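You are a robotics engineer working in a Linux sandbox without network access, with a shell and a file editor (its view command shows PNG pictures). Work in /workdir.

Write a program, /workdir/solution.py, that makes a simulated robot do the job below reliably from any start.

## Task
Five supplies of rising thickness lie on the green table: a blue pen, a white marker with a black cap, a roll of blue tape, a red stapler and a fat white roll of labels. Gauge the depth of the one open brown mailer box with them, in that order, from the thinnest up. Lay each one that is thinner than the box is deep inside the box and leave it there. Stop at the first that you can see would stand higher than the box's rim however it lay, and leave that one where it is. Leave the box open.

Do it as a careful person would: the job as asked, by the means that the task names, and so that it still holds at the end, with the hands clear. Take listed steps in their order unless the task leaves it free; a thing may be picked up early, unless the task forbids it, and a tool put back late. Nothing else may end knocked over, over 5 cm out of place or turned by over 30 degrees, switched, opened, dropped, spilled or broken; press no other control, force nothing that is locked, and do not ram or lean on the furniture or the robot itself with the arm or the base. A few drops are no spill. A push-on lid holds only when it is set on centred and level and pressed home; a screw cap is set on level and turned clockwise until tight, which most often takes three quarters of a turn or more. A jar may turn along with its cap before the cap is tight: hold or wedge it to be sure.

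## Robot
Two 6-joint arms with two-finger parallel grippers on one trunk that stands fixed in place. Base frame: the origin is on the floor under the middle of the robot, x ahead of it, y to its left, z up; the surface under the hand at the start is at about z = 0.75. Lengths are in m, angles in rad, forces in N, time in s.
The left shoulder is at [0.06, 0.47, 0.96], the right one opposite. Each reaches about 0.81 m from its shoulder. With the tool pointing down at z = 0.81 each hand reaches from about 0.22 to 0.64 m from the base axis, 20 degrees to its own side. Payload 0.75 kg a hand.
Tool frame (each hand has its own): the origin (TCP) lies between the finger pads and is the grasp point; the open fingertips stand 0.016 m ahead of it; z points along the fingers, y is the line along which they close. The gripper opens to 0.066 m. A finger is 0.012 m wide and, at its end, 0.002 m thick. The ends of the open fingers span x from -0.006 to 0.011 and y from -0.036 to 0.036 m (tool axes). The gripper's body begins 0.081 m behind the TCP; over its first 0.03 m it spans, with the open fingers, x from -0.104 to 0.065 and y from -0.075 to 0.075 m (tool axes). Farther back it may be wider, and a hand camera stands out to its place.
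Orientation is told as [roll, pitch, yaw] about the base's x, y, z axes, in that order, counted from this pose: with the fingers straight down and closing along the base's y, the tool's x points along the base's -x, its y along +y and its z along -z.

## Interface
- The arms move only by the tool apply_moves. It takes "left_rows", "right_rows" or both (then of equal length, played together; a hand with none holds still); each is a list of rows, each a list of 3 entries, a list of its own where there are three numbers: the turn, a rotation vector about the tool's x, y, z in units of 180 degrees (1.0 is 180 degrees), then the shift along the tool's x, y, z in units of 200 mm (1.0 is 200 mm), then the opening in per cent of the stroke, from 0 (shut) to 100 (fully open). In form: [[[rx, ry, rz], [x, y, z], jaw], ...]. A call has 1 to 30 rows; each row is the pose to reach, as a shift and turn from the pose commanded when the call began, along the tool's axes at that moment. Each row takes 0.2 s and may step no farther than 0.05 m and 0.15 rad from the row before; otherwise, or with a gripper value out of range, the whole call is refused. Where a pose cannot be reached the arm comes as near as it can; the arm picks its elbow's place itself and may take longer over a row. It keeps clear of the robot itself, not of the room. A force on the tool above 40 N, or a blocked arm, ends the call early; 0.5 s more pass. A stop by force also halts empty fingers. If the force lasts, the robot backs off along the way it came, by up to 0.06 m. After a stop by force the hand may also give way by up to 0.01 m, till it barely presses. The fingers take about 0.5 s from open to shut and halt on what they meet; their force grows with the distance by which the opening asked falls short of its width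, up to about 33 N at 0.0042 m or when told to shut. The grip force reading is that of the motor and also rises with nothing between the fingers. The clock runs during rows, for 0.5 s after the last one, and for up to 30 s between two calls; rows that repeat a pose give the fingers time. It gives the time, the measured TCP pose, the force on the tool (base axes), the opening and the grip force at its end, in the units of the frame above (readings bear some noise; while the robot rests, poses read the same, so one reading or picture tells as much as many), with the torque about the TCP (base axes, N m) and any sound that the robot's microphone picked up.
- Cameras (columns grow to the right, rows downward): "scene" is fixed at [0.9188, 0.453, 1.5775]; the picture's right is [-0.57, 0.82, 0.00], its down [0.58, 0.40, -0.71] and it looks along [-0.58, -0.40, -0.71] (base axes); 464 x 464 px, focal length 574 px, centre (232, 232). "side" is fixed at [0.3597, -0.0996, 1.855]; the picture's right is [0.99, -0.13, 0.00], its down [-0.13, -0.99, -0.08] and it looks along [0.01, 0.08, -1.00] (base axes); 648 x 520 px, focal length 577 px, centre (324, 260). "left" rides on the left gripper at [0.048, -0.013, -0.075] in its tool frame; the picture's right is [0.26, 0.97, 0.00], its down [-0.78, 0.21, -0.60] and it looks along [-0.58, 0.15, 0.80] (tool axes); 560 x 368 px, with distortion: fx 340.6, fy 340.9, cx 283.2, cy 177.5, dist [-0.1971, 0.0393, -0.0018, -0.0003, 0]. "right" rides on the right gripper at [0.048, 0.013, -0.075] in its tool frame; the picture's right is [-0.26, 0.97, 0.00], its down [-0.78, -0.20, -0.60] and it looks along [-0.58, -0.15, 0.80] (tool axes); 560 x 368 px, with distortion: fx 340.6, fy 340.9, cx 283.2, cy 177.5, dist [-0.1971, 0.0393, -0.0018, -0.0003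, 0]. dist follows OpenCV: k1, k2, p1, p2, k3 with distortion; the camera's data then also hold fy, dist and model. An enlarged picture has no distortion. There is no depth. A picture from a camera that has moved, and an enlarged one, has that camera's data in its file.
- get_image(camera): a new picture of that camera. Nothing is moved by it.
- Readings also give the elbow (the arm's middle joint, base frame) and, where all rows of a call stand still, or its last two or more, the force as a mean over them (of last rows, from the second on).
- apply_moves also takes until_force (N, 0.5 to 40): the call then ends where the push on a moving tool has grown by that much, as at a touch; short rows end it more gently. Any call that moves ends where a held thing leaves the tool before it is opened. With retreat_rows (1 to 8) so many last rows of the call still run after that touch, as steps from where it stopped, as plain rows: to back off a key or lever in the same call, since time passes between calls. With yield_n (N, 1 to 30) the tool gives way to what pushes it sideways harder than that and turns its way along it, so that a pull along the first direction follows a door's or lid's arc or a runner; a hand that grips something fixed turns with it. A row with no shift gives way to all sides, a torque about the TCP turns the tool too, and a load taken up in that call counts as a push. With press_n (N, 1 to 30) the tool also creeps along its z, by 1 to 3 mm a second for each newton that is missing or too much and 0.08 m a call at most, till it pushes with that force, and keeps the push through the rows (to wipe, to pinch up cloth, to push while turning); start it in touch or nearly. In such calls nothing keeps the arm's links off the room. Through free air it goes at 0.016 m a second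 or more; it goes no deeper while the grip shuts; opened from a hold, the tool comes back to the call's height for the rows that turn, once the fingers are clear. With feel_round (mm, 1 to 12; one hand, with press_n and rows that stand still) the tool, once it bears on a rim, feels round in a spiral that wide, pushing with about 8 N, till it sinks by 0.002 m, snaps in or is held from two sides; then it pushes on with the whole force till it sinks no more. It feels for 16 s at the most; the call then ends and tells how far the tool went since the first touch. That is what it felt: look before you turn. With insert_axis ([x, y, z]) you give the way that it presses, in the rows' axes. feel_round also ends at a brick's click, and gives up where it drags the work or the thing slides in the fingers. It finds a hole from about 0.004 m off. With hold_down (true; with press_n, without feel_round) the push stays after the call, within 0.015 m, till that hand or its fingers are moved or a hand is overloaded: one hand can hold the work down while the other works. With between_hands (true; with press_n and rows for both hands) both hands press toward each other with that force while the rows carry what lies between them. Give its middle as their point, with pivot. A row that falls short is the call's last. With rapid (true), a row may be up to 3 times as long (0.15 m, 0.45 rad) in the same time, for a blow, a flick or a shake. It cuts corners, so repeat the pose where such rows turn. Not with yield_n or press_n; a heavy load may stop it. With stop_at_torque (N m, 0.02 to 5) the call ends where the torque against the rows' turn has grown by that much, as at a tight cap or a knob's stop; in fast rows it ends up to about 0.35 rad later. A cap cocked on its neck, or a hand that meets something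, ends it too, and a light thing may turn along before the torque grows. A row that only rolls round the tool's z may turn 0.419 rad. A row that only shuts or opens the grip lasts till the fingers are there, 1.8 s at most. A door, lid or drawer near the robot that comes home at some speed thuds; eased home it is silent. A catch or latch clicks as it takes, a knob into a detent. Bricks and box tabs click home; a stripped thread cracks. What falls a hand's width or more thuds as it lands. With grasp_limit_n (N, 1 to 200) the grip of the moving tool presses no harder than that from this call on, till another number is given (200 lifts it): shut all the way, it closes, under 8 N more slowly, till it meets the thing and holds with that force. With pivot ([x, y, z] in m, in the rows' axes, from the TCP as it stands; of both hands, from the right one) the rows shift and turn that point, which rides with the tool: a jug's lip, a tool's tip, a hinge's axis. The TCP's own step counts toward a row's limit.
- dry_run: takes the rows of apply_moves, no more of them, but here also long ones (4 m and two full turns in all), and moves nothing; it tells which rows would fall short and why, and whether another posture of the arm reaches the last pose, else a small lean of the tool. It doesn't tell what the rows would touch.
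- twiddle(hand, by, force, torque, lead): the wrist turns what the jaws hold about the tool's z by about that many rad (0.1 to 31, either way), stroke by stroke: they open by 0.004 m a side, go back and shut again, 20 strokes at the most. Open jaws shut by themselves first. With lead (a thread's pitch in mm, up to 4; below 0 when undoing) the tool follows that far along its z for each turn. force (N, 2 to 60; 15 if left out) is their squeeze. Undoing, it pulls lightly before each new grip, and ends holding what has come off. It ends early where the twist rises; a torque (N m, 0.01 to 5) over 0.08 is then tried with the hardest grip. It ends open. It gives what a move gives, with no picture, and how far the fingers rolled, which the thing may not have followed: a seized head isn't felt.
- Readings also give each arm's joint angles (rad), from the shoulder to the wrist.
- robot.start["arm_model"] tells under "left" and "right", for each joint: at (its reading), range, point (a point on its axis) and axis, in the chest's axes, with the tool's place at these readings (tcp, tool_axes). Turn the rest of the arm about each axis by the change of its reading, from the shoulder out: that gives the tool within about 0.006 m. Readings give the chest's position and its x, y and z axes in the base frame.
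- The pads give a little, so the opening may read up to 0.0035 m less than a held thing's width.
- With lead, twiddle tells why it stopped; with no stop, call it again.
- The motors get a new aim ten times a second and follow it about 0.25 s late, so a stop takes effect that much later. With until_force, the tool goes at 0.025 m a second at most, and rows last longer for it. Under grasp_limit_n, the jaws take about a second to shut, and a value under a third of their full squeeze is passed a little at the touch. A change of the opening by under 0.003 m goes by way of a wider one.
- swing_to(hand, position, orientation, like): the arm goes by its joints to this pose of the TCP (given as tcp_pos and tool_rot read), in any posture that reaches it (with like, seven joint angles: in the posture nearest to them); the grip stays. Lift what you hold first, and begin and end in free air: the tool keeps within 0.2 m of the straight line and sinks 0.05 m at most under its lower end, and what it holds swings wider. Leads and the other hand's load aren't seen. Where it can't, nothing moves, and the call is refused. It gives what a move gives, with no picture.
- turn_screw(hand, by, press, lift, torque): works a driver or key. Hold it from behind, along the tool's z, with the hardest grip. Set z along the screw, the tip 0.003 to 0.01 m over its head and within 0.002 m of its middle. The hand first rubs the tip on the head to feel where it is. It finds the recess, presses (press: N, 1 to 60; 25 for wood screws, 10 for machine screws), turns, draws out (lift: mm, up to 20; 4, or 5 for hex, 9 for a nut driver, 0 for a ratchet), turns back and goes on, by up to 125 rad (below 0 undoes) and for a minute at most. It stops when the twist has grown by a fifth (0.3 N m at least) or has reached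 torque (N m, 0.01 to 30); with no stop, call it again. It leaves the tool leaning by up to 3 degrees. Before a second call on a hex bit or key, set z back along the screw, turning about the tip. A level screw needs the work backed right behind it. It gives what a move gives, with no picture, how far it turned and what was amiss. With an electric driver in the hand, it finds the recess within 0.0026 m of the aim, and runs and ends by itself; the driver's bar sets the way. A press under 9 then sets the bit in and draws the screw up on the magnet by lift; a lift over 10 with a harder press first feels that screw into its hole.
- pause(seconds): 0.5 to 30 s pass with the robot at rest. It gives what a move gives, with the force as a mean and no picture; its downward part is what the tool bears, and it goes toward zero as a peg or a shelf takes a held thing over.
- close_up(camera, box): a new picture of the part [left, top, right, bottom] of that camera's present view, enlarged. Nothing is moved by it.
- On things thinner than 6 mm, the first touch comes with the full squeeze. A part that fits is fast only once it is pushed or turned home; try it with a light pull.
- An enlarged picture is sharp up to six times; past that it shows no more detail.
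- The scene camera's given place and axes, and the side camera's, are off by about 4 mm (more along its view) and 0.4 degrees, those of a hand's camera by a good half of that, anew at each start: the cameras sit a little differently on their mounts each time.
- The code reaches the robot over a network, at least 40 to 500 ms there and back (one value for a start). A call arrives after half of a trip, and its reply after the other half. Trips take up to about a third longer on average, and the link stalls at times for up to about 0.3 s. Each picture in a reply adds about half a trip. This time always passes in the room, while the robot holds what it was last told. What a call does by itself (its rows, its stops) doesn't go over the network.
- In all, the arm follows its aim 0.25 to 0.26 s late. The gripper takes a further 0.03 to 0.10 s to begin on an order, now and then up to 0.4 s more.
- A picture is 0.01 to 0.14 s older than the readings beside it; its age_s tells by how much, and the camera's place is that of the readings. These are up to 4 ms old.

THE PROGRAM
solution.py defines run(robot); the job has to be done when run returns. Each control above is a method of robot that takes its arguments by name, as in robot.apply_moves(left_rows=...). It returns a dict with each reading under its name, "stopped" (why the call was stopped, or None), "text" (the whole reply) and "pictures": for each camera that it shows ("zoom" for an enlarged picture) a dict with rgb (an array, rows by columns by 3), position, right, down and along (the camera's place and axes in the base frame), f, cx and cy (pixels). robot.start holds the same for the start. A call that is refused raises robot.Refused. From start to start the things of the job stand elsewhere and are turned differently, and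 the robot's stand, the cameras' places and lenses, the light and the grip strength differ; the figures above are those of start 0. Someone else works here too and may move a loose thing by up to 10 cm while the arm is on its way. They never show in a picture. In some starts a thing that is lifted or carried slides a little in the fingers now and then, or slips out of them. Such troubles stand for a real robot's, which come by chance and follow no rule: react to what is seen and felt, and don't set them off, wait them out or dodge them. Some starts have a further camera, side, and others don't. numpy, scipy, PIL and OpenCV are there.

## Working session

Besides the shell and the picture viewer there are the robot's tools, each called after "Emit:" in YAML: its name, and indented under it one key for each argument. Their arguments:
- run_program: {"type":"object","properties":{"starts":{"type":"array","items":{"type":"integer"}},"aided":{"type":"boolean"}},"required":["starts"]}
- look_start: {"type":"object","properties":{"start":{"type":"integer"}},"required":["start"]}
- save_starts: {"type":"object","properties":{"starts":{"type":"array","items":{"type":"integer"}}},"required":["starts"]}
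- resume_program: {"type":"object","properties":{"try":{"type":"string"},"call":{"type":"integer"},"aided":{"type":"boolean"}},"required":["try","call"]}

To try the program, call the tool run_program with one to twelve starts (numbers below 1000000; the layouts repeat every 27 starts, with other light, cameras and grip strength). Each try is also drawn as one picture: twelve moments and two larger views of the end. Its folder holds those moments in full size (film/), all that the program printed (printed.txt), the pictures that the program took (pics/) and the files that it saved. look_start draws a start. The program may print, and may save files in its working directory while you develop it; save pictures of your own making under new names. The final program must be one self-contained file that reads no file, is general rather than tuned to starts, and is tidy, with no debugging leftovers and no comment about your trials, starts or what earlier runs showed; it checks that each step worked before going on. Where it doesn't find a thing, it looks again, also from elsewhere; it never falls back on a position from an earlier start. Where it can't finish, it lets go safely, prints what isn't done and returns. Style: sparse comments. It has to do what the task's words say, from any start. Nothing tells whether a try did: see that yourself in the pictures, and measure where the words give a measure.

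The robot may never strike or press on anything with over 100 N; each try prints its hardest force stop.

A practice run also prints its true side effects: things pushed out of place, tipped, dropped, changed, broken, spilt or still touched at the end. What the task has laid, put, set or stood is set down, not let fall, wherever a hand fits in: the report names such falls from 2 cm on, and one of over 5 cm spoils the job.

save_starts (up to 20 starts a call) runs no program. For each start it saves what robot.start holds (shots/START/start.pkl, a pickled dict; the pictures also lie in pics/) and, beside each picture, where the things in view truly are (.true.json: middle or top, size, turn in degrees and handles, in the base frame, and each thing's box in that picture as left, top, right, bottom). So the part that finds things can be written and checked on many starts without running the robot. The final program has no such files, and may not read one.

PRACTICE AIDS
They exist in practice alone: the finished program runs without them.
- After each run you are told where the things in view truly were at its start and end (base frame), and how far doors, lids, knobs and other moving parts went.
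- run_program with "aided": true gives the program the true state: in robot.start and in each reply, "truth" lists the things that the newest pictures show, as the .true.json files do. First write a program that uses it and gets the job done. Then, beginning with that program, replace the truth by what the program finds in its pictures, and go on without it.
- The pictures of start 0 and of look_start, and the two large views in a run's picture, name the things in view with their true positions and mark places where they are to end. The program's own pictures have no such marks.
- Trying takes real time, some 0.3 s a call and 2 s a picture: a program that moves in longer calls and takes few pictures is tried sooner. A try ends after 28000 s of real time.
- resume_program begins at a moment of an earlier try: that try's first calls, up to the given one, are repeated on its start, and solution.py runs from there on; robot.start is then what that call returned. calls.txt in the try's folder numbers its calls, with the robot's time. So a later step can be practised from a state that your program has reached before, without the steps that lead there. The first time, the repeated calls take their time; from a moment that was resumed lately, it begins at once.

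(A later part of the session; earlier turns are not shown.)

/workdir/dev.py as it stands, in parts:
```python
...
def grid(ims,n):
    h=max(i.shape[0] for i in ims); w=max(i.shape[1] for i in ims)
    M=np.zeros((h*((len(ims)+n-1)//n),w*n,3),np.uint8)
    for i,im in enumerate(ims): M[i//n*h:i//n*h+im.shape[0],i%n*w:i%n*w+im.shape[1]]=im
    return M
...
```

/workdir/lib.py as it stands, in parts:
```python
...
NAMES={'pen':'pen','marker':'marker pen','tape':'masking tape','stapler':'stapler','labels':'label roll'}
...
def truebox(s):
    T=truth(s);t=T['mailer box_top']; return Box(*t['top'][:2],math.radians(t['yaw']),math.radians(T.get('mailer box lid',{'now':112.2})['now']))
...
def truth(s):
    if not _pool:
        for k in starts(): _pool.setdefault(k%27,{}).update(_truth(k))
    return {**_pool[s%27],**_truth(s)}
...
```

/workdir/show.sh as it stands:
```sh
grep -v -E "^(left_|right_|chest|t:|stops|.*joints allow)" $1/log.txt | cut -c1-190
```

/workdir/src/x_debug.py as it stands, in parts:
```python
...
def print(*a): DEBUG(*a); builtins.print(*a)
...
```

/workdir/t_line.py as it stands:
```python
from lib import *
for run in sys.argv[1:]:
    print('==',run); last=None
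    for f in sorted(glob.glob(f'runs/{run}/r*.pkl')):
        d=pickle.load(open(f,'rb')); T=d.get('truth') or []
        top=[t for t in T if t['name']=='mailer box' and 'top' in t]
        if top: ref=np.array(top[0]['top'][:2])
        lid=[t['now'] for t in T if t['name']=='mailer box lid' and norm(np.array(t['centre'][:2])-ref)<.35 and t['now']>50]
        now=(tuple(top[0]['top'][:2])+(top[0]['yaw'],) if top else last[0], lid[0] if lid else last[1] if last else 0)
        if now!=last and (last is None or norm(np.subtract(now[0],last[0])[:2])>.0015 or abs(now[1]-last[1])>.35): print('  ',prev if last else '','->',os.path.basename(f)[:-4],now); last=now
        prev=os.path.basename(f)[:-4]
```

```bash
cd /workdir; cat v_pics.py; cat lib.py; ls runs/014_start19/pics | sed -n 1,200p | tr '\n' ' '; sed -n 190,206p runs/014_start19/calls.txt | cut -c1-260
```

```text
from lib import *
ims=[]
for a in sys.argv[1:]:
    run,n=a.split(':'); f,g=runpic('runs/'+run,int(n)); im=cv2.imread(g); im=cv2.resize(im,(460,int(460*im.shape[0]/im.shape[1])),interpolation=cv2.INTER_AREA); cv2.putText(im,a,(4,14),0,.5,(255,0,255),1); ims.append(im)
cv2.imwrite('v/c2.png',grid(ims,3))
from dev import *
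import time
exec(''.join(open(f'/workdir/src/{n}.py').read() for n in ('a_kin','b_world','c_plan','d_see','e_arm','f_job')))
VERBOSE=[True]
def DEBUG(*a):
    if VERBOSE[0]: print(*a,flush=True)
def CHECK(*a): return ''
np.set_printoptions(precision=3,suppress=True,linewidth=200)
NAMES={'pen':'pen','marker':'marker pen','tape':'masking tape','stapler':'stapler','labels':'label roll'}
def views(s):
    d=start(s); return {c:View(c,p,d,white_balance(p['rgb'])) for c,p in d['pictures'].items()}
def truebox(s):
    T=truth(s);t=T['mailer box_top']; return Box(*t['top'][:2],math.radians(t['yaw']),math.radians(T.get('mailer box lid',{'now':112.2})['now']))
def drawfit(name,v,x,size=330,label='',cls=True):
    P,out=contour(name,v.eye,poses_of(x[None])); uv=v.project(P[0]); c=(uv.min(0)+uv.max(0))/2; h=max(np.ptp(uv,axis=0).max()*.7,25); k=size/2/h
    M=np.array([[k,0,size/2-k*c[0]],[0,k,size/2-k*c[1]]]); w=lambda im:cv2.warpAffine(im,M,(size,size),flags=cv2.INTER_LINEAR)
    pal=np.array([(255,60,0),(0,0,255),(255,255,255),(200,0,200),(0,110,0),(0,90,130)],float)
    a=w((v.rgb[:,:,::-1]*(.6+.4*v.clear[...,None])).astype(np.uint8)); b=w(np.einsum('khw,kc->hwc',v.colour[:6],pal).clip(0,255).astype(np.uint8))
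    for im in(a,b):
        for p in uv: cv2.circle(im,tuple(((p-c)*k+size/2).round().astype(int).tolist()),2,(0,255,255),-1)
    cv2.putText(a,label,(4,14),0,.5,(255,255,0),1)
    return [a,b] if cls else [a]
_truth=truth; _pool={}
def truth(s):
    if not _pool:
        for k in starts(): _pool.setdefault(k%27,{}).update(_truth(k))
    return {**_pool[s%27],**_truth(s)}
def drawbox(v,x,k=2,c=(255,0,0),im=None):
    if im is None: im=cv2.resize(v.rgb[:,:,::-1],None,fx=k,fy=k,interpolation=cv2.INTER_CUBIC)
    x=np.r_[x,0][:5]; P=box_points(x[None],BODY_EDGES[:,0],LID_EDGES[:,0])[0]; P=P[~Box(*x[:4]).hides(P,v.eye)]
    for p in v.project(P): cv2.circle(im,tuple(((p+.5)*k).round().astype(int).tolist()),2,c,-1)
    return im
def runpic(run,n):
    F=sorted(glob.glob(f'{run}/r*.pkl'))[1:]; P=[f for f in sorted(glob.glob(f'{run}/pics/*.png')) if '/000_' not in f]
    k=[int(os.path.basename(f)[1:4]) for f in F].index(n); assert F[k].split('_')[-1][:-4]==P[k].split('_')[-1][:-4]
    return F[k],P[k]
def runview(run,n):
    f,g=runpic(run,n); d=pickle.load(open(f,'rb')); c=f.split('_')[-1][:-4]
    p=dict(d['pictures'][c]); p['rgb']=cv2.imread(g)[:,:,::-1].copy()
    return View(c,p,d,white_balance(cv2.imread(f'{run}/pics/000_{c}.png')[:,:,::-1])),d
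000_left.json 000_left.png 000_right.json 000_right.png 000_scene.json 000_scene.png 000_side.json 000_side.png 007_side.json 007_side.png 008_scene.json 008_scene.png 012_left.json 012_left.png 026_left.json 026_left.png 031_side.json 031_side.png 032_scene.json 032_scene.png 033_left.json 033_left.png 045_left.json 045_left.png 049_left.json 049_left.png 051_side.json 051_side.png 052_scene.json 052_scene.png 056_right.json 056_right.png 070_right.json 070_right.png 075_side.json 075_side.png 076_scene.json 076_scene.png 077_right.json 077_right.png 086_right.json 086_right.png 089_right.json 089_right.png 092_side.json 092_side.png 093_scene.json 093_scene.png 096_right.json 096_right.png 108_right.json 108_right.png 111_side.json 111_side.png 112_scene.json 112_scene.png 113_right.json 113_right.png 124_right.json 124_right.png 127_right.json 127_right.png 131_side.json 131_side.png 132_scene.json 132_scene.png 135_right.json 135_right.png 145_right.json 145_right.png 149_side.json 149_side.png 150_scene.json 150_scene.png 151_right.json 151_right.png 159_right.json 159_right.png 163_right.json 163_right.png 165_side.json 165_side.png 166_scene.json 166_scene.png 168_left.json 168_left.png 181_left.json 181_left.png 185_side.json 185_side.png 186_scene.json 186_scene.png 187_left.json 187_left.png 193_left.json 193_left.png 196_left.json 196_left.png 199_side.json 199_side.png 200_scene.json 200_scene.png 202_right.json 202_right.png 213_right.json 213_right.png 216_side.json 216_side.png 217_scene.json 217_scene.png 218_right.json 218_right.png 224_right.json 224_right.png 227_right.json 227_right.png 229_side.json 229_side.png 230_scene.json 230_scene.png 232_right.json 232_right.png 234_right.json 234_right.png 238_left.json 238_left.png 241_left.json 241_left.png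 245_left.json 245_left.png 248_right.json 248_right.png 251_left.json 251_left.png 255_right.json 255_right.png 258_left.json 258_left.png 263_right.json 263_right.png 266_left.json 266_left.png 268_left.json 268_left.png 272_left.json 272_left.png 275_left.json 275_left.png 280_left.json 280_left.png 284_right.json 284_right.png 287_left.json 287_left.png 290_left.json 290_left.png 293_right.json 293_right.png 295_right.json 295_right.png 297_side.json 297_side.png 298_scene.json 298_scene.png 300_right.json 300_right.png 302_right.json 302_right.png 306_left.json 306_left.png 310_left.json 310_left.png 312_left.json 312_left.png 316_right.json 316_right.png 318_right.json 318_right.png 322_left.json 322_left.png 325_right.json 325_right.png 329_left.json 329_left.png 334_right.json 334_right.png 337_left.json 337_left.png 341_right.json 341_right.png 343_right.json 343_right.png 347_left.json 347_left.png 349_left.json 349_left.png 351_left.json 351_left.png 355_right.json 355_right.png 190 321.5 s apply_moves
191 321.7 s get_image
192 321.9 s get_image
193 322.7 s get_image
194 324.4 s apply_moves
195 325.5 s apply_moves
196 326.5 s apply_moves
197 327.3 s apply_moves
198 328.1 s apply_moves
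199 328.3 s get_image
200 329.8 s apply_moves
201 331.6 s apply_moves
202 331.7 s get_image
203 336.6 s apply_moves
204 336.7 s get_image
205 336.9 s get_image
206 343.5 s apply_moves
```

```bash
cd /workdir; python v_pics.py 014_start19:191 014_start19:193 014_start19:199 014_start19:202 014_start19:204 014_start19:205
```

```text
(no output)
```

View /workdir/v/c2.png

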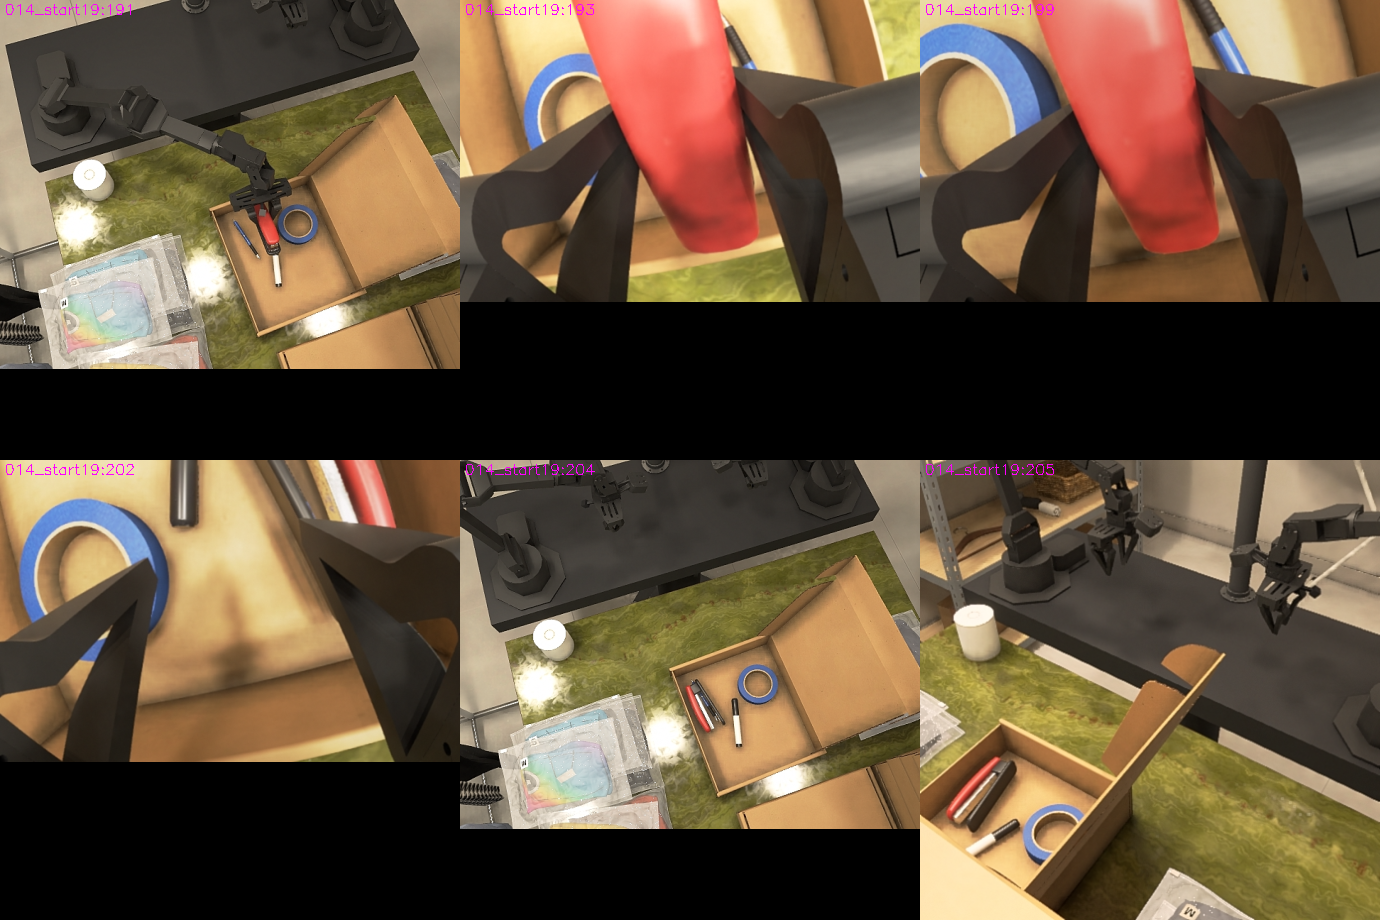

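```bash
cd /workdir; sh show.sh runs/014_start19 | grep -E "plan |=====|lay at|follow" | head -40; echo; sh show.sh runs/014_start25 | grep -v -E "lower|^ +\[" | cut -c1-170 | head -120
```

```text
===== pen
   plan stapler [-0.404 -0.694 -0.978  0.779  0.006  0.328  0.    -0.093 -0.051 -3.094  0.035 -0.004 -0.024] 0.72
   plan tape [-0.61   0.644  0.237 -0.4    0.     0.632  1.947 -0.059 -0.008 -2.631  0.198 -0.024 -0.004] 2.78
   plan marker [-0.805  0.744  0.709  0.    -0.006  0.505  0.    -0.011 -0.071  3.903  0.26   0.622 -0.008] 5.77
   plan pen [-0.705  0.354  0.106  0.    -0.044  0.412  0.    -0.072 -0.079 -3.027  0.165  0.328 -0.   ] 10.47
   plan stapler [-0.404 -1.    -0.978  0.779  0.005  0.331  0.    -0.093 -0.052 -2.967  0.032  0.037 -0.023] 0.91
   plan tape [ 0.453 -0.151 -0.222 -0.176  0.     0.544 -2.18  -0.098  0.02   3.075  0.004  0.149 -0.028] 2.16
   plan marker [-0.582  0.202  0.418  0.     0.04   0.759  0.    -0.031 -0.023 -3.641 -0.301 -0.814 -0.009] 5.63
   plan pen [-0.024  0.715  0.253  0.    -0.001 -0.442  0.    -0.096 -0.077  0.186  0.036 -0.316 -0.027] 3.88
  follow pen [ 0.4 -2.2  3.3 -1. ] 0.42 0.43 | err [1. 2.] 3 tilt 0 z [0.75, 0.76]
  lay at [0.295 0.089 1.81  0.75 ] fall 0.0
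  follow pen [-0.6 -2.3  1.2 -1.4] 0.5 0.5 | err [-1. -2.] 3 tilt 0 z [0.75, 0.76]
   plan stapler [-0.781 -0.919 -0.093  0.404  0.004  0.35   0.    -0.096 -0.051 -2.975  0.024  0.053 -0.025] 1.71
   plan tape [ 0.453 -1.    -0.222 -0.176  0.     0.457 -1.938 -0.097  0.023  3.085  0.086  0.127 -0.024] 2.28
   plan marker [-0.582  1.     0.418  0.     0.04   0.647  0.    -0.031 -0.026 -3.625 -0.29  -0.798 -0.006] 4.88
   plan pen [-0.024 -1.     0.253  0.    -0.003 -0.337  0.    -0.096 -0.076  0.14  -0.092 -0.296 -0.01 ] 2.61
  follow pen [-0.2 -7.  -1.9 -0.4] 0.86 0.86 | err [-3. -4.] -3 tilt 0 z [0.75, 0.76]
  lay at [ 0.563 -0.092  0.208  0.753] fall 0.006
  follow pen [-6.4 -2.   0.1 -5. ] 0.9 0.92 | err [ 1. -5.] -3 tilt 0 z [0.753, 0.763]
===== marker
   plan stapler [-0.781 -1.    -0.093  0.404  0.005  0.242  0.    -0.096 -0.043 -3.187  0.19  -0.019 -0.025] 1.56
   plan tape [ 0.453 -1.    -0.222 -0.176  0.     0.486 -2.456 -0.097  0.024  3.087  0.051  0.125 -0.025] 2.48
   plan marker [-0.582  1.     0.418  0.     0.04   0.674  0.    -0.034 -0.025 -3.637 -0.28  -0.786 -0.002] 4.31
  follow marker [ -0.4 -12.3  -3.   -1.9] 0.67 0.76 | err [ -3. -10.] -4 tilt 0 z [0.75, 0.768]
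  lay at [ 0.301  0.011 -1.435  0.75 ] fall 0.0
  follow marker [-4.5 -2.2 -1.3 -1.7] 0.58 0.78 | err [-1. -6.] -4 tilt 0 z [0.75, 0.768]
   plan stapler [-0.834 -0.819 -0.635  0.611  0.002  0.212  0.    -0.091 -0.045 -3.225  0.175 -0.079 -0.   ] 1.57
   plan tape [ 0.65  -0.851 -0.889 -0.316  0.     0.5   -2.532 -0.098  0.023  3.081  0.042  0.129 -0.008] 2.41
   plan marker [-0.582 -1.     0.418  0.     0.04   0.68   0.    -0.034 -0.027 -3.704 -0.304 -0.797 -0.003] 2.98
  follow marker [ 4.5  6.5 -0.8  1.5] 0.59 0.91 | err [ 3. 12.] -2 tilt 0 z [0.75, 0.768]
  lay at [ 0.669 -0.018  2.841  0.753] fall 0.014
  follow marker [-19.2 -20.7   0.8  -5.7] 0.23 0.62 | err [ 7. -7.] -2 tilt 145 z [0.747, 0.775]
===== tape
   plan stapler [-0.834 -1.    -0.635  0.611  0.004  0.203  0.    -0.092 -0.047 -3.251  0.178 -0.068 -0.003] 1.8
   plan tape [ 0.65  -1.    -0.889 -0.316  0.     0.298 -2.592 -0.098  0.023  3.013  0.241  0.097 -0.023] 2.73
  follow tape [-1.9 -6.4  0.  -2.6] 0.44 0.47 | err [ 2. -5.] 0 tilt 0 z [0.75, 0.775]
  lay at [0.555 0.057 3.078 0.753] fall 0.014
  follow tape [ 4.2 -0.6  0.  -2.8] 0.41 0.45 | err [-3. -6.] 0 tilt 0 z [0.753, 0.778]
===== stapler
   plan stapler [-0.788 -0.255 -0.055  0.706  0.005  0.262  0.    -0.098 -0.038 -3.235  0.195  0.001 -0.006] 1.79

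box [ 0.627 -0.041] [101.2 112.2] 0.0785 0.46 True | err [-6. -7.] 0.2 lid 112.2
The box is 79 mm deep: it takes the pen, marker, tape, stapler.
===== pen
go left room [  -1.  127.   87. 1012.] ends [ -1. 126.] len 741 True
go right room [  12.  127.   74. 1012.] ends [12. 97.] len 561 True
box [ 0.627 -0.04 ] [101.1 112.2] 0.079 0.55 False | err [-6. -6.] 0.1 lid 112.2
  spot tape [0.391 0.293 0.    0.75 ] 1.58 | err [-7. -3.] 0 tilt 0 z [0.75, 0.775]
  spot stapler [ 0.32  -0.361  0.541  0.75 ] 0.86 | err [-6.  2.] 0 tilt 0 z [0.75, 0.782]
  spot labels [ 0.315 -0.489  0.     0.75 ] 0.95 | err [-5. -1.] 0 tilt 0 z [0.75, 0.856]
  spot marker [ 0.22  -0.054  4.888  0.75 ] 0.79 | err [-10.   3.] -1 tilt 0 z [0.75, 0.768]
  spot pen [0.341 0.036 6.074 0.75 ] 0.9 | err [-11.   1.] -1 tilt 0 z [0.75, 0.76]
   plan stapler [ 0.891  0.294 -0.728  0.496  0.001  0.601  0.     0.104  0.016  0.295  0.073 -0.052  0.006] 4.04
   plan tape [-0.534  0.896  0.753 -0.988  0.     0.521  0.234 -0.131  0.015  2.827  0.099  0.242 -0.003] 11.37
   plan marker [ 0.941  0.823  0.197  0.    -0.025  0.607  0.     0.078  0.046  0.265  0.208  0.161 -0.007] 7.8
   plan pen [ 0.179 -0.102 -0.859  0.     0.005 -0.789  0.     0.082  0.079 -2.689  0.226 -0.46  -0.006] 10.48
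   plan stapler [ 0.263  0.928  0.222  0.56  -0.007 -0.719  0.     0.109  0.01  -2.794  0.067  0.045  0.008] 4.03
   plan tape [-0.534  1.     0.753 -0.988  0.     0.541  0.695 -0.131  0.013  2.837  0.074  0.252 -0.001] 11.46
   plan marker [ 0.941  1.     0.197  0.    -0.027  0.612  0.     0.08   0.04   0.32   0.211  0.161 -0.001] 7.09
   plan pen [ 0.179 -1.    -0.859  0.     0.007 -0.805  0.     0.083  0.072 -2.722  0.208 -0.406 -0.007] 9.86
go left room [  36.   38.   86. 1012.] ends [126.  36.] len 618 True
  follow pen [20.7  1.5  2.3 -4.3] 0.68 0.75 | err [10.  3.] 1 tilt 0 z [0.75, 0.76]
   relaxed [ 2.2 -4.9  1.4] [-3.8, 8.7, 0.8]
  width 0.0086 short 1.3
   in hand [18.35  5.31 -0.31  0.02  0.03] [-0.07 -0.03 -0.03 -0.03 -0.03  0.06  0.09  0.1   0.09  0.1   0.18  0.19  0.18  0.17 -0.17]
  lay at [ 0.54  -0.009 -1.04   0.753] fall 0.013
go left room [ 3. 39. 86. 26.] ends [37.  3.] len 1131 True
box [ 0.627 -0.041] [101.  112.2] 0.0786 0.45 False | err [-6. -7.] 0.0 lid 112.2
   in hand [ 3.98  0.14  0.74  0.08 -0.  ] [-0.07 -0.04 -0.04  0.03  0.05  0.1   0.33  0.33  0.33  0.08  0.09  0.07  0.09  0.07  0.09]
  swing 0.08 0.33 planned slope 0.21 | err [ 9. -7.] 1 tilt 39 z [0.848, 0.889]
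go left room [ -3.  39. 105.  51.] ends [ 3. -3.] len 171 True
   relaxed [-2.6  0.8  6.6] [-4.6, 2.4, -7.1]
  before release 0.0086 | err [10. -8.] 1 tilt 40 z [0.762, 0.805]
  follow pen [-9.6  9.5 -1.3 -1.9] 0.42 0.43 | err [ 1. -1.] 0 tilt 36 z [0.751, 0.766]
===== marker
go left room [  -1.   46.  100. 1012.] ends [ -1. 126.] len 1152 True
box [ 0.627 -0.04 ] [101.  112.2] 0.0788 0.56 False | err [-6. -6.] 0.0 lid 112.2
  spot tape [0.391 0.293 0.    0.75 ] 1.78 | err [-7. -3.] 0 tilt 0 z [0.75, 0.775]
  spot stapler [ 0.32  -0.361  6.824  0.75 ] 1.06 | err [-6.  2.] -0 tilt 0 z [0.75, 0.782]
  spot labels [ 0.314 -0.489  0.     0.75 ] 1.14 | err [-6. -1.] 0 tilt 0 z [0.75, 0.856]
  spot marker [ 0.22  -0.054  4.886  0.75 ] 0.99 | err [-10.   3.] -1 tilt 0 z [0.75, 0.768]
  spot pen [0.52  0.003 5.209 0.75 ] 0.78 | err [-9.  2.] -1 tilt 36 z [0.751, 0.766]
   plan stapler [ 0.122  0.36   0.756  0.372 -0.009 -0.809  0.     0.109  0.009 -2.794  0.153  0.055  0.002] 3.97
   plan tape [-0.291  0.193  0.544 -0.904  0.     0.533 -2.252 -0.131  0.013  2.837  0.077  0.248 -0.005] 11.36
   plan marker [ 0.941  1.     0.197  0.    -0.017  0.615  0.     0.082  0.037  0.323  0.209  0.154 -0.014] 6.9
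   relay marker [ 0.415  0.    -0.532  0.     0.003 -0.17   0.    -0.041  0.407  1.426  0.     0.     0.   ] 16.82
go left room [  -2.   34.  111. 1012.] ends [126.  -2.] len 633 True
STOP t: 115.2
stopped in row 18 (left hand): the arm was blocked (arm near the robot's body); the commanded pose is now the measured one
Trying again: the left arm halted (stopped in row 18 (left hand): the arm was blocked (arm near the robot's body); the commanded pose is now the measured one).
go left room [  20.   58.  111. 1012.] ends [ 20. 126.] len 597 True
box [ 0.627 -0.04 ] [101.1 112.2] 0.0792 0.56 False | err [-6. -6.] 0.1 lid 112.2
  spot tape [0.391 0.294 0.    0.75 ] 1.78 | err [-7. -2.] 0 tilt 0 z [0.75, 0.775]
  spot stapler [ 0.32  -0.361  0.54   0.75 ] 1.07 | err [-6.  2.] -0 tilt 0 z [0.75, 0.782]
  spot labels [ 0.314 -0.49   0.     0.75 ] 1.13 | err [-6. -2.] 0 tilt 0 z [0.75, 0.856]
  spot marker [ 0.22  -0.054  4.888  0.75 ] 0.99 | err [-10.   3.] -1 tilt 0 z [0.75, 0.768]
  spot pen [0.52  0.003 5.209 0.75 ] 0.8 | err [-9.  2.] -1 tilt 36 z [0.751, 0.766]
   plan stapler [ 0.122  1.     0.756  0.372 -0.01  -0.818  0.     0.11   0.006 -2.802  0.163  0.087 -0.003] 4.0
   plan tape [-0.291  1.     0.544 -0.904  0.     0.48  -1.957 -0.131  0.015  2.831  0.13   0.225 -0.015] 11.36
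   plan marker [ 0.941  1.     0.197  0.    -0.02   0.618  0.     0.082  0.036  0.326  0.213  0.137 -0.021] 6.71
   relay marker [-0.546  0.     0.705  0.    -0.002 -0.089  0.    -0.057  0.043 -1.981  0.     0.     0.   ] 17.12
go right room [  -8.   32.  108. 1012.] ends [97. -8.] len 543 True
  follow marker [15.4 -4.   3.4 -3. ] 0.51 0.6 | err [ 5. -1.] 2 tilt 0 z [0.75, 0.768]
   relaxed [22.9  6.2  5.1] [-0.8, 1.6, -9.3]
  width 0.0155 short -0.7
   in hand [3.09 0.81 1.91 0.   0.02] [0.07 0.13 0.19 0.17 0.18 0.18 0.37 0.37 0.37 0.38 0.28 0.19 0.26 0.24 0.11]
  lay at [ 0.3    0.036 -1.981  0.75 ] fall 0.0
go right room [ -4.  12. 103.  41.] ends [32. -4.] len 447 True
box [ 0.627 -0.04 ] [101.2 112.2] 0.079 0.56 False | err [-6. -6.] 0.2 lid 112.2
   in hand [-1.36 -0.78  0.37  0.05 -0.  ] [-0.04  0.07  0.13  0.13  0.2   0.21  0.41  0.41  0.4   0.4   0.06  0.06 -0.    0.04  0.06]
  swing 0.05 0.41 planned slope 0.0 | err [-6.  0.] 3 tilt 123 z [0.864, 0.892]
go right room [ -4.  33. 103.  78.] ends [-4. 23.] len 126 True
   relaxed [19.5  8.8 45.3] [-5.9, -10.5, -5.4]
Trying again: the marker met something before it was down.
   plan marker [-0.546  0.     0.705  0.    -0.002 -0.089  0.    -0.113 -0.009  0.287 -0.303 -0.788 -0.002] 19.59
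  lay at [ 0.679 -0.111  2.269  0.753] fall 0.014
go right room [ 1. 69. 53. 20.] ends [3. 1.] len 1323 True
box [ 0.627 -0.04 ] [101.2 112.2] 0.0787 0.5 False | err [-6. -6.] 0.2 lid 112.2
   in hand [ 4.78 -0.58 -3.07  0.18 -0.  ] [ 0.03 -0.01 -0.01  0.   -0.04 -0.01  0.13  0.22  0.22  0.17  0.13  0.07  0.11 -0.02 -0.03]
  swing 0.18 0.22 planned slope -0.3 | err [517. -85.] -54 tilt 158 z [1.186, 1.232]
go right room [-10.  39.  94.  28.] ends [ 1. -6.] len 174 True
STOP t: 193.6
Trying again: the right arm halted (row 1 steps farther than a row can; nothing moved).
   plan marker [-0.546  0.     0.705  0.    -0.002 -0.089  0.    -0.114 -0.011  0.325 -0.26  -0.831  0.003] 20.88
  lay at [ 0.683 -0.111  2.284  0.753] fall 0.014
go right room [ 1. 86. 69. 20.] ends [75.  1.] len 936 True
box [ 0.625 -0.032] [101.  112.2] 0.0791 0.39 False | err [-8.  2.] -0.0 lid 112.2
   in hand [0.28 0.31 1.43 0.1  0.02] [-0.06 -0.02  0.03  0.03  0.04  0.04  0.04  0.08  0.03  0.04 -0.01  0.07  0.05  0.08 -0.04]
  swing 0.1 0.08 planned slope -0.26 | err [ 2. -7.] -0 tilt 164 z [0.843, 0.896]
go right room [-12.  42.  96.  28.] ends [ 1. -8.] len 180 True
   relaxed [ 9.9  3.  54.9] [9.0, 4.4, -9.1]
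Trying again: the marker met something before it was down.
   relay marker [-0.546  0.     0.705  0.    -0.002 -0.089  0.    -0.005 -0.244 -0.739  0.     0.     0.   ] 0.0
  lay at [ 0.361 -0.249 -0.739  0.75 ] fall 0.0
go right room [-3. 39. 69. 20.] ends [-3. 21.] len 1686 True
box [ 0.627 -0.041] [101.  112.3] 0.0792 0.55 False | err [-6. -7.] 0.0 lid 112.5
   in hand [ 1.6  -0.56 -0.36  0.1  -0.02] [-0.09  0.01  0.09  0.12  0.13  0.11  0.31  0.38  0.37  0.2   0.18  0.11  0.01  0.05  0.11]
  swing 0.1 0.38 planned slope 0.0 | err [ 1. -6.] 3 tilt 122 z [0.84, 0.869]
go right room [21. 32. 88. 65.] ends [21. 43.] len 138 True
   relaxed [ 1.1 -1.3  7.7] [-6.0, -4.0, -0.7]
  before release 0.0154 | err [-5.  1.] 3 tilt 122 z [0.746, 0.774]
  follow marker [ 4.  -2.1  2.2  1.1] 0.47 0.74 | err [-2. -1.] 5 tilt 126 z [0.745, 0.774]
go right room [  40.   30.   91. 1012.] ends [40. 97.] len 600 True
box [ 0.627 -0.04 ] [100.9 112.3] 0.0792 0.57 False | err [-6. -6.] -0.1 lid 112.5
  spot tape [0.391 0.293 0.    0.75 ] 1.78 | err [-7. -3.] 0 tilt 0 z [0.75, 0.775]
  spot stapler [ 0.32  -0.361  0.544  0.75 ] 1.06 | err [-6.  2.] 0 tilt 0 z [0.75, 0.782]
  spot labels [ 0.314 -0.489  0.     0.75 ] 1.13 | err [-6. -1.] 0 tilt 0 z [0.75, 0.856]
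  spot marker [ 0.357 -0.25   5.508  0.75 ] 1.29 | err [-10.   0.] 1 tilt 126 z [0.745, 0.774]
  spot pen [0.52  0.003 5.206 0.75 ] 0.72 | err [-9.  2.] -1 tilt 36 z [0.751, 0.766]
   plan stapler [ 0.122  1.     0.756  0.372 -0.006 -0.811  0.     0.11   0.007 -2.782  0.156  0.081  0.   ] 4.24
   plan tape [-0.291  1.     0.544 -0.904  0.     0.551 -2.059 -0.129  0.021  2.854  0.045  0.196 -0.009] 12.19
   plan marker [ 0.631  0.429  0.904  0.    -0.02   0.617  0.     0.082  0.036  0.345  0.209  0.15  -0.003] 6.73
   relay marker [-0.709  0.    -0.101  0.    -0.004  0.011  0.    -0.054 -0.008  2.592  0.     0.     0.   ] 0.02
go right room [  33.   40.   78. 1012.] ends [97. 33.] len 615 True
  follow marker [ 14.8 -12.3   3.   -2. ] 0.31 0.74 | err [  5. -12.] 4 tilt 126 z [0.745, 0.774]
   relaxed [ 1.4 -2.1 -0.1] [-7.0, -2.6, -0.7]
  width 0.0153 short -0.1
   in hand [11.3  -1.82 -0.57 -0.    0.  ] [ 0.05  0.1   0.12  0.11  0.13  0.27  0.27  0.28  0.28  0.28  0.28  0.26  0.26  0.24 -0.03]
  lay at [ 0.303 -0.007  2.592  0.75 ] fall 0.0
go right room [12. 25. 81. 27.] ends [25. 12.] len 726 True
box [ 0.627 -0.041] [101.  112.3] 0.0792 0.56 False | err [-6. -7.] -0.0 lid 112.5
```

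```bash
cd /workdir; cat > v_hard.py <<'E'
from lib import *
ims=[]
for s in map(int,sys.argv[1:]):
    T=truth(s); b=truebox(s); print(s, np.round(b.state[:2],3), np.degrees(b.state[2:]).round(1), {k:(np.round(v['centre'][:2],2).tolist(), round(v.get('yaw',0))) for k,v in T.items() if k in NAMES.values()})
    for c in ('side',):
        im=cv2.imread(glob.glob(f'shots/{s}/pics/*{c}.png')[0]); im=cv2.resize(im,(500,int(500*im.shape[0]/im.shape[1])),interpolation=cv2.INTER_AREA); cv2.putText(im,str(s),(4,20),0,.7,(255,0,255),2); ims.append(im)
cv2.imwrite('v/c2.png',grid(ims,3))
E
python v_hard.py 3 9 17 20 25 26; python - <<'E'
import sys; sys.path.insert(0,'/workdir')
from lib import *
for s in range(27):
    if s==11: continue
    b=truebox(s); print(s, np.round(b.state[:2],3), np.degrees(b.state[2]).round(1))
E
cat t_hard.py
```

```text
3 [ 0.67  -0.006] [ 89.  112.2] {'pen': ([0.33, 0.12], -45), 'marker pen': ([0.41, -0.1], 179), 'masking tape': ([0.37, 0.3], 114), 'stapler': ([0.3, -0.22], -15), 'label roll': ([0.37, -0.37], -90)}
9 [ 0.685 -0.004] [ 95.  114.4] {'pen': ([0.31, 0.08], 15), 'marker pen': ([0.41, -0.08], 168), 'masking tape': ([0.3, 0.35], -91), 'stapler': ([0.25, -0.29], -47), 'label roll': ([0.35, -0.45], -90)}
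17 [0.648 0.047] [ 89.  112.2] {'pen': ([0.38, 0.11], -101), 'marker pen': ([0.22, -0.13], -115), 'masking tape': ([0.34, 0.32], -142), 'stapler': ([0.34, -0.26], 124)}
20 [0.65  0.023] [100.  112.2] {'pen': ([0.31, 0.16], -68), 'marker pen': ([0.24, -0.11], -71), 'masking tape': ([0.37, 0.46], -24), 'stapler': ([0.37, -0.23], 137), 'label roll': ([0.32, -0.36], -90)}
25 [ 0.633 -0.034] [101.  112.2] {'pen': ([0.35, 0.04], -11), 'marker pen': ([0.23, -0.06], -79), 'masking tape': ([0.4, 0.3], 122), 'stapler': ([0.33, -0.36], 31)}
26 [0.55  0.107] [ 87.  112.2] {'pen': ([0.26, 0.27], 157), 'marker pen': ([0.3, 0.06], -18), 'masking tape': ([0.28, 0.49], 116), 'stapler': ([0.3, -0.16], -15), 'label roll': ([0.25, -0.35], -90)}
0 [ 0.64  -0.015] 6.0
1 [ 0.633 -0.056] -178.0
2 [0.647 0.04 ] -177.0
3 [ 0.67  -0.006] 89.0
4 [0.662 0.122] -176.0
5 [0.637 0.051] -119.0
6 [ 0.6   -0.036] -1.0
7 [ 0.602 -0.001] 5.0
8 [ 0.599 -0.016] 0.0
9 [ 0.685 -0.004] 95.0
10 [ 0.665 -0.145] -94.0
12 [0.597 0.003] -124.0
13 [ 0.55  -0.018] -84.0
14 [0.623 0.059] 163.0
15 [ 0.54  -0.078] -90.0
16 [0.563 0.021] 176.0
17 [0.648 0.047] 89.0
18 [ 0.714 -0.131] 5.0
19 [ 0.629 -0.006] 2.0
20 [0.65  0.023] 100.0
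21 [0.587 0.08 ] -169.0
22 [ 0.641 -0.011] -172.0
23 [ 0.62  -0.026] 172.0
24 [0.569 0.123] 168.0
25 [ 0.633 -0.034] 101.0
26 [0.55  0.107] 87.0
from dev import *
import time
for f in ['a_kin','b_world','c_plan','x_truth']: exec(open(f'src/{f}.py').read())
np.set_printoptions(precision=2,suppress=True,linewidth=200)
rng=np.random.default_rng(0)
def rep(W,P,n,X):
    h=hand_of(X); tool,pose,rest,fall=laying(n,X,P.site()); q,ok=inverse(h,*tool)
    C,r=arm_spheres(h,q[None],tool_spheres(h,WIDTH[n]+LET_GO)); Q=local(C[0],W.box.pose); Q[:,0]=abs(Q[:,0])
    a=Box.body_distance(Q)-r; b=Box.lid_distance(Q,W.box.state[3])-r
    return f'{n[:3]} {h[0]} wall {a.min()*1e3:3.0f}#{a.argmin():2d} lid {b.min()*1e3:3.0f}#{b.argmin():2d} fall {fall*1e3:2.0f} e {q[2]:.2f} |'
for s in [int(a) for a in sys.argv[1:]]:
    W=World(); from_truth(W,list(truth(s).values())); W.things={'pen':flat_pose(.3,0,0),'tape':flat_pose(.3,0,0),'stapler':flat_pose(.3,0,0)}
    st=W.box.state.copy(); P=Planner(W,rng); print('==',s,st)
    for tag,FALL,d in [('as is',.016,(0,0,0)),('fall30',.03,(0,0,0)),('fall42',.042,(0,0,0)),('L 2cm 12',.016,(-.02,.01,.21)),('L 3cm 22',.016,(-.028,.015,.38)),('R 3cm 22',.016,(-.028,-.015,-.38)),('L rot22',.016,(0,0,.38)),('L shift',.016,(-.025,.025,0))]:
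        W.box=Box(*(st+np.r_[d,0])); out=f'{tag:9s}'
        for n in ('pen','tape','stapler'):
            span=np.array(SPAN[n],float); span[LIFT]=.045; span[ALONG]*=1.25 if n=='pen' else 1
            def cost(X): X[:,RELAY]=1; return P.carry_cost(n,X,{})
            X,v=min((P.minimise(cost,span) for _ in range(2)),key=lambda a:a[1]); out+=rep(W,P,n,X)
        print(out,flush=True)
```

View /workdir/v/c2.png

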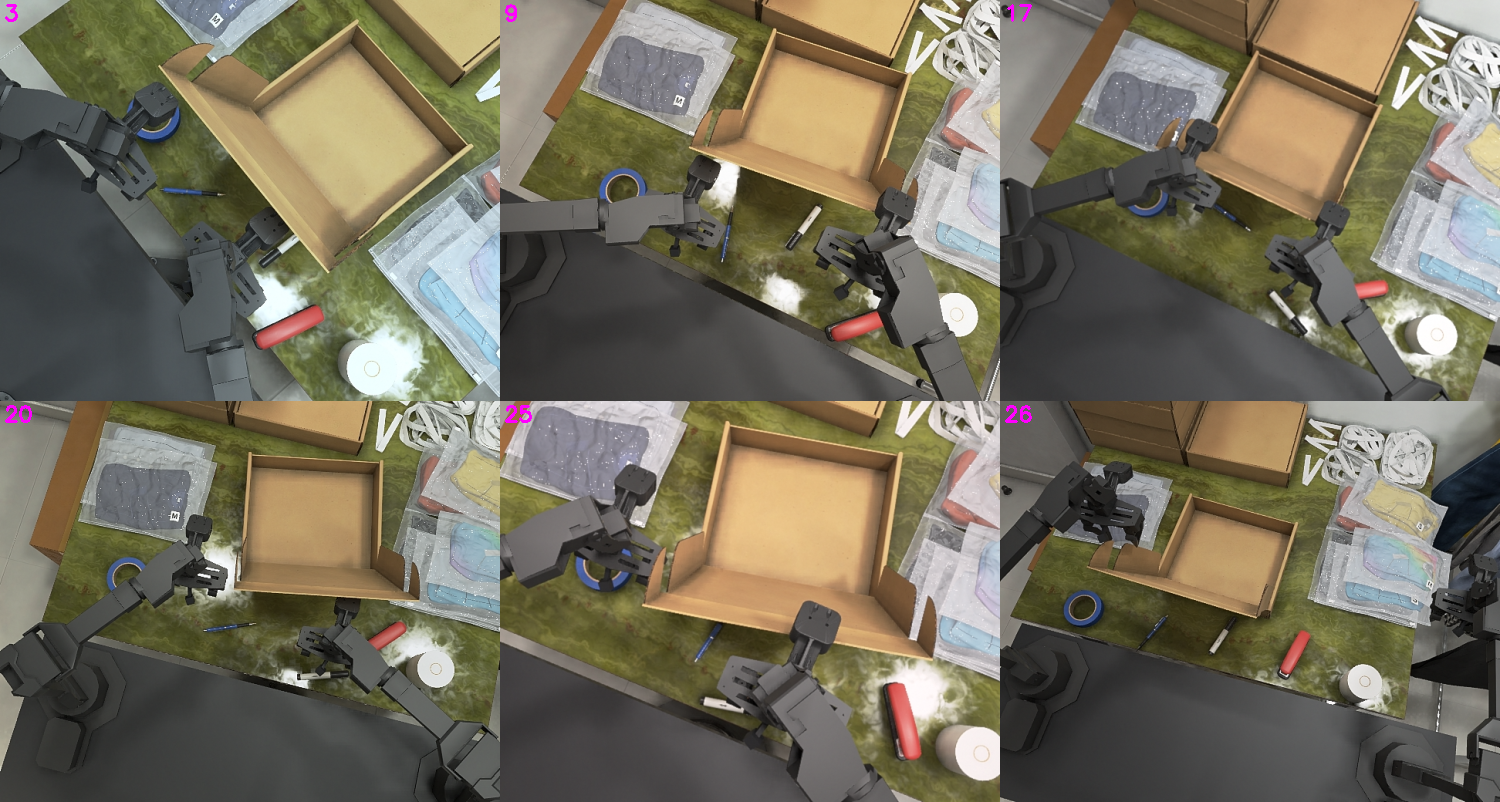

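```bash
cd /workdir; sh show.sh runs/014_start3 | grep -v -E "^ +\[|spot|in hand" | cut -c1-170 | head -50; echo; sh show.sh runs/014_start9 | grep -v -E "^ +\[|spot|in hand" | cut -c1-170 | head -50; python t_line.py runs/014_start9 | head -20
```

```text
box [ 0.674 -0.006] [ 89.  112.2] 0.0799 0.55 True | err [4. 0.] -0.0 lid 112.2
The box is 80 mm deep: it takes the pen, marker, tape, stapler.
===== pen
go left room [ -12.  127.   89. 1012.] ends [-12.  99.] len 441 True
go right room [ -10.  123.   78. 1012.] ends [-10. 101.] len 495 True
box [ 0.674 -0.005] [ 88.7 112.3] 0.0787 0.57 False | err [4. 1.] -0.3 lid 112.2
   plan stapler [-0.813 -0.394  0.535  0.06  -0.01   0.701  0.    -0.107  0.02   2.526  0.199  0.006 -0.001] 11.31
   plan tape [ 0.821 -0.569 -0.703  0.655  0.    -0.64   3.859  0.133  0.024 -2.693 -0.108  0.258 -0.001] 13.27
   plan marker [-0.323 -0.662  0.932  0.     0.022  0.795  0.    -0.102  0.06   2.501 -0.182 -0.198  0.002] 17.36
   plan pen [-0.164  0.231 -0.599  0.    -0.039 -0.784  0.    -0.134  0.009 -0.589  0.099 -0.292  0.01 ] 20.16
   plan stapler [-0.813 -1.     0.535  0.06  -0.01   0.7    0.    -0.106  0.02   2.536  0.196  0.007 -0.   ] 12.28
   plan tape [ 0.769 -0.795  0.653 -0.731  0.    -0.609  2.054  0.13   0.02  -2.731 -0.101  0.328 -0.007] 13.19
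   plan marker [-0.323 -1.     0.932  0.     0.034  0.815  0.    -0.102  0.062  2.473 -0.219 -0.238 -0.013] 17.24
   plan pen [-0.164  1.    -0.599  0.    -0.04  -0.873  0.    -0.133  0.011 -0.544  0.198 -0.307  0.001] 18.46
   relay pen [ 0.666  0.    -0.725  0.    -0.001 -0.098  0.    -0.046  0.086  1.667  0.     0.     0.   ] 0.9
go left room [  40.   40.  111. 1012.] ends [98. 40.] len 531 True
  follow pen [-2.2 -8.7 -2.4 -2.3] 0.73 0.75 | err [ 3. -1.] -3 tilt 0 z [0.75, 0.76]
   lower 14 pos [ 0.8 -2.8 13.9] [-8.2, 11.6, 5.6]
   lower 11 pos [ 0.6 -2.7  9.8] [-8.6, 13.4, 5.2]
   lower 8 pos [ 0.5 -2.9  6.8] [-6.6, 9.2, 5.6]
   lower 5 pos [ 0.7 -3.1  5.3] [-6.6, 7.8, 5.6]
   lower 2 pos [ 1.2 -3.4  3.2] [-3.9, 6.2, 5.4]
   lower -1 pos [ 1.5 -3.8  1.4] [-3.7, 3.8, 7.8]
   lower -4 pos [ 1.6 -3.9  1.3] [-6.3, 9.6, 12.6]
   lower -7 pos [ 1.7 -4.1  1.3] [-5.4, 7.6, 19.2]
   relaxed [ 1.7 -4.1  1.5] [-4.0, 3.4, -0.6]
  width 0.0087 short 1.3
  lay at [0.313 0.093 1.667 0.75 ] fall 0.0
go left room [42. 40. 77. 77.] ends [43. 57.] len 372 True
box [ 0.674 -0.005] [ 88.7 112.3] 0.079 0.57 False | err [4. 1.] -0.3 lid 112.2
  swing 0.08 0.43 planned slope 0.0 | err [-6.  5.] -3 tilt 7 z [0.848, 0.862]
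go left room [ 57.  34.  77. 146.] ends [57. 76.] len 78 True
   lower 14 pos [-0.1 -0.5 14.7] [2.2, -4.7, 5.6]
   lower 11 pos [0.1 1.8 9.5] [-5.5, 7.7, 3.7]
   lower 8 pos [-0.3  2.4  6.1] [-4.3, 7.4, 4.9]
   lower 5 pos [0.8 2.5 3.3] [-3.9, 5.1, 4.5]
   lower 2 pos [0.8 2.5 2. ] [-6.0, 9.0, 7.0]
   lower -1 pos [1.  2.3 0.8] [-5.8, 10.6, 10.2]
   lower -4 pos [1.2 2.1 0.7] [-5.3, 8.8, 15.3]
   relaxed [1.4 1.8 1.4] [-7.2, 10.5, -1.3]
  before release 0.0087 | err [-5.  3.] -3 tilt 5 z [0.75, 0.762]
  follow pen [ 0.1 -5.6  0.1 -1.8] 0.7 0.71 | err [-6. -3.] -3 tilt 0 z [0.75, 0.76]
go left room [  47.   24.   84. 1012.] ends [73. 98.] len 669 True
box [ 0.674 -0.005] [ 88.7 112.2] 0.0789 0.57 False | err [4. 1.] -0.3 lid 112.2
   plan stapler [-0.813 -1.     0.535  0.06  -0.01   0.7    0.    -0.106  0.02   2.536  0.196  0.007 -0.   ] 12.48
   plan tape [ 0.769 -1.     0.653 -0.731  0.    -0.609  2.054  0.13   0.02  -2.731 -0.101  0.328 -0.007] 13.25
   plan marker [-0.323 -1.     0.932  0.     0.027  0.817  0.    -0.101  0.063  2.483 -0.219 -0.229 -0.02 ] 17.23
   plan pen [-0.164 -1.    -0.599  0.    -0.036 -0.84   0.    -0.133  0.01  -0.54   0.181 -0.313  0.002] 17.66
go right room [  43.   38.   89. 1012.] ends [101.  69.] len 756 True
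  follow pen [13.9 33.5 -4.1  5.5] 0.58 1.0 | err [16. 40.] -5 tilt 0 z [0.75, 0.76]

box [ 0.681 -0.016] [ 95.4 113. ] 0.0793 0.53 True | err [ -4. -12.] 0.4 lid 114.4
The box is 79 mm deep: it takes the pen, marker, tape, stapler.
===== pen
go left room [  -8.  125.   91. 1012.] ends [ -8. 119.] len 426 True
go right room [  -0.  127.   79. 1012.] ends [-0. 91.] len 564 True
box [ 0.682 -0.017] [ 95.5 113. ] 0.0792 0.56 False | err [ -3. -13.] 0.5 lid 114.4
   plan stapler [ 0.11   0.042 -0.032  0.161  0.015  0.838  0.     0.122  0.027  0.527 -0.08  -0.056  0.007] 12.09
   plan tape [-0.49   0.298 -0.387  0.537  0.     0.643 -0.822 -0.132  0.019  2.678  0.12   0.372 -0.008] 16.34
   plan marker [ 0.401 -0.555  0.221  0.     0.027  0.74   0.     0.104  0.078  0.707 -0.218  0.243 -0.001] 20.45
   plan pen [ 0.334 -0.744  0.796  0.    -0.021  0.253  0.     0.16   0.036  1.532  0.191  0.224 -0.026] 23.48
   plan stapler [ 0.11   1.    -0.032  0.161  0.033  0.85   0.     0.121  0.027  0.51  -0.103 -0.097  0.005] 12.98
   plan tape [-0.49   1.    -0.387  0.537  0.     0.65   0.703 -0.133  0.013  2.674  0.172  0.439 -0.03 ] 16.35
   plan marker [ 0.401 -1.     0.221  0.     0.027  0.74   0.     0.104  0.078  0.707 -0.218  0.243 -0.001] 20.47
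   plan pen [ 0.334 -1.     0.796  0.     0.001  0.322  0.     0.16   0.032  1.518  0.17   0.264 -0.001] 18.47
go left room [  26.   40.   70. 1012.] ends [119.  26.] len 705 True
  follow pen [ 0.9 -6.3  2.7 -1.3] 0.8 0.86 | err [ -6. -12.] 2 tilt 0 z [0.75, 0.76]
   lower 14 pos [ 0.7 -0.5 11.8] [-5.9, 8.1, 4.9]
   lower 11 pos [ 1.2 -1.3 10. ] [-1.7, 4.2, 5.2]
   lower 8 pos [ 1.1 -1.2  7. ] [-1.7, 3.2, 5.1]
   lower 5 pos [ 1.4 -1.7  4.8] [-0.5, 1.1, 5.2]
   lower 2 pos [ 1.4 -2.1  4.8] [1.5, 1.3, 9.9]
   lower -1 pos [ 1.5 -2.3  4.6] [-1.0, 3.9, 12.5]
   relaxed [ 1.6 -1.9  4.9] [-3.6, 5.7, 1.0]
  width 0.0088 short 4.6
  lay at [ 0.666  0.126 -3.054  0.753] fall 0.012
go left room [-2. 36. 69. 19.] ends [24. -2.] len 999 True
box [ 0.681 -0.017] [ 95.7 113. ] 0.0789 0.49 False | err [ -4. -13.] 0.7 lid 114.4
  swing -0.01 0.78 planned slope 0.17 | err [ 4. -5.] 1 tilt 11 z [0.838, 0.872]
go left room [-17.  37. 106.  20.] ends [ -2. -17.] len 204 True
   lower 14 pos [-1.7 -1.9 10.9] [1.9, -2.3, 4.4]
   lower 11 pos [-2.8 -1.8  6.5] [0.5, -0.3, 4.3]
   lower 8 pos [-2.6 -1.4  4.7] [-5.1, 1.1, 7.1]
   lower 5 pos [-1.7 -1.5  4.9] [-20.3, 11.8, 10.0]
   lower 2 pos [-0.9 -1.6  4.8] [-19.1, 11.9, 10.4]
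   relaxed [-1.  -1.1  6.8] [27.0, -16.7, -8.4]
  before release 0.0087 | err [ 3. -1.] 1 tilt 12 z [0.755, 0.791]
  follow pen [ 0.2  7.5 -1.3  2. ] 0.75 0.82 | err [ 3. -3.] 1 tilt 54 z [0.749, 0.765]
===== marker
go left room [ -17.   39.   94. 1012.] ends [-16. 119.] len 1218 True
box [0.68  0.006] [ 96.7 175.3] 0.0805 0.62 True | err [ -6. -12.] -0.3 lid 175.0
  search {'marker'} [ 0.41 -0.09  0.75] right
go right room [  22.   87.   89. 1012.] ends [22. 51.] len 762 True
  search {'marker'} [0.35 0.   0.75] left
go right room [  22.   87.   89. 1012.] ends [51. 22.] len 762 True
go left room [  31.   90.   71. 1012.] ends [67. 31.] len 747 True
  search {'marker'} [0.23 0.03 0.75] left
go left room [  31.  114.   72. 1012.] ends [31. 61.] len 741 True
  search {'marker'} [ 0.44 -0.09  0.75] right
go left room [  47.  161.   87. 1012.] ends [61. 67.] len 630 True
go right room [  22.   65.   94. 1012.] ends [22. 59.] len 768 True
== runs/014_start9
```

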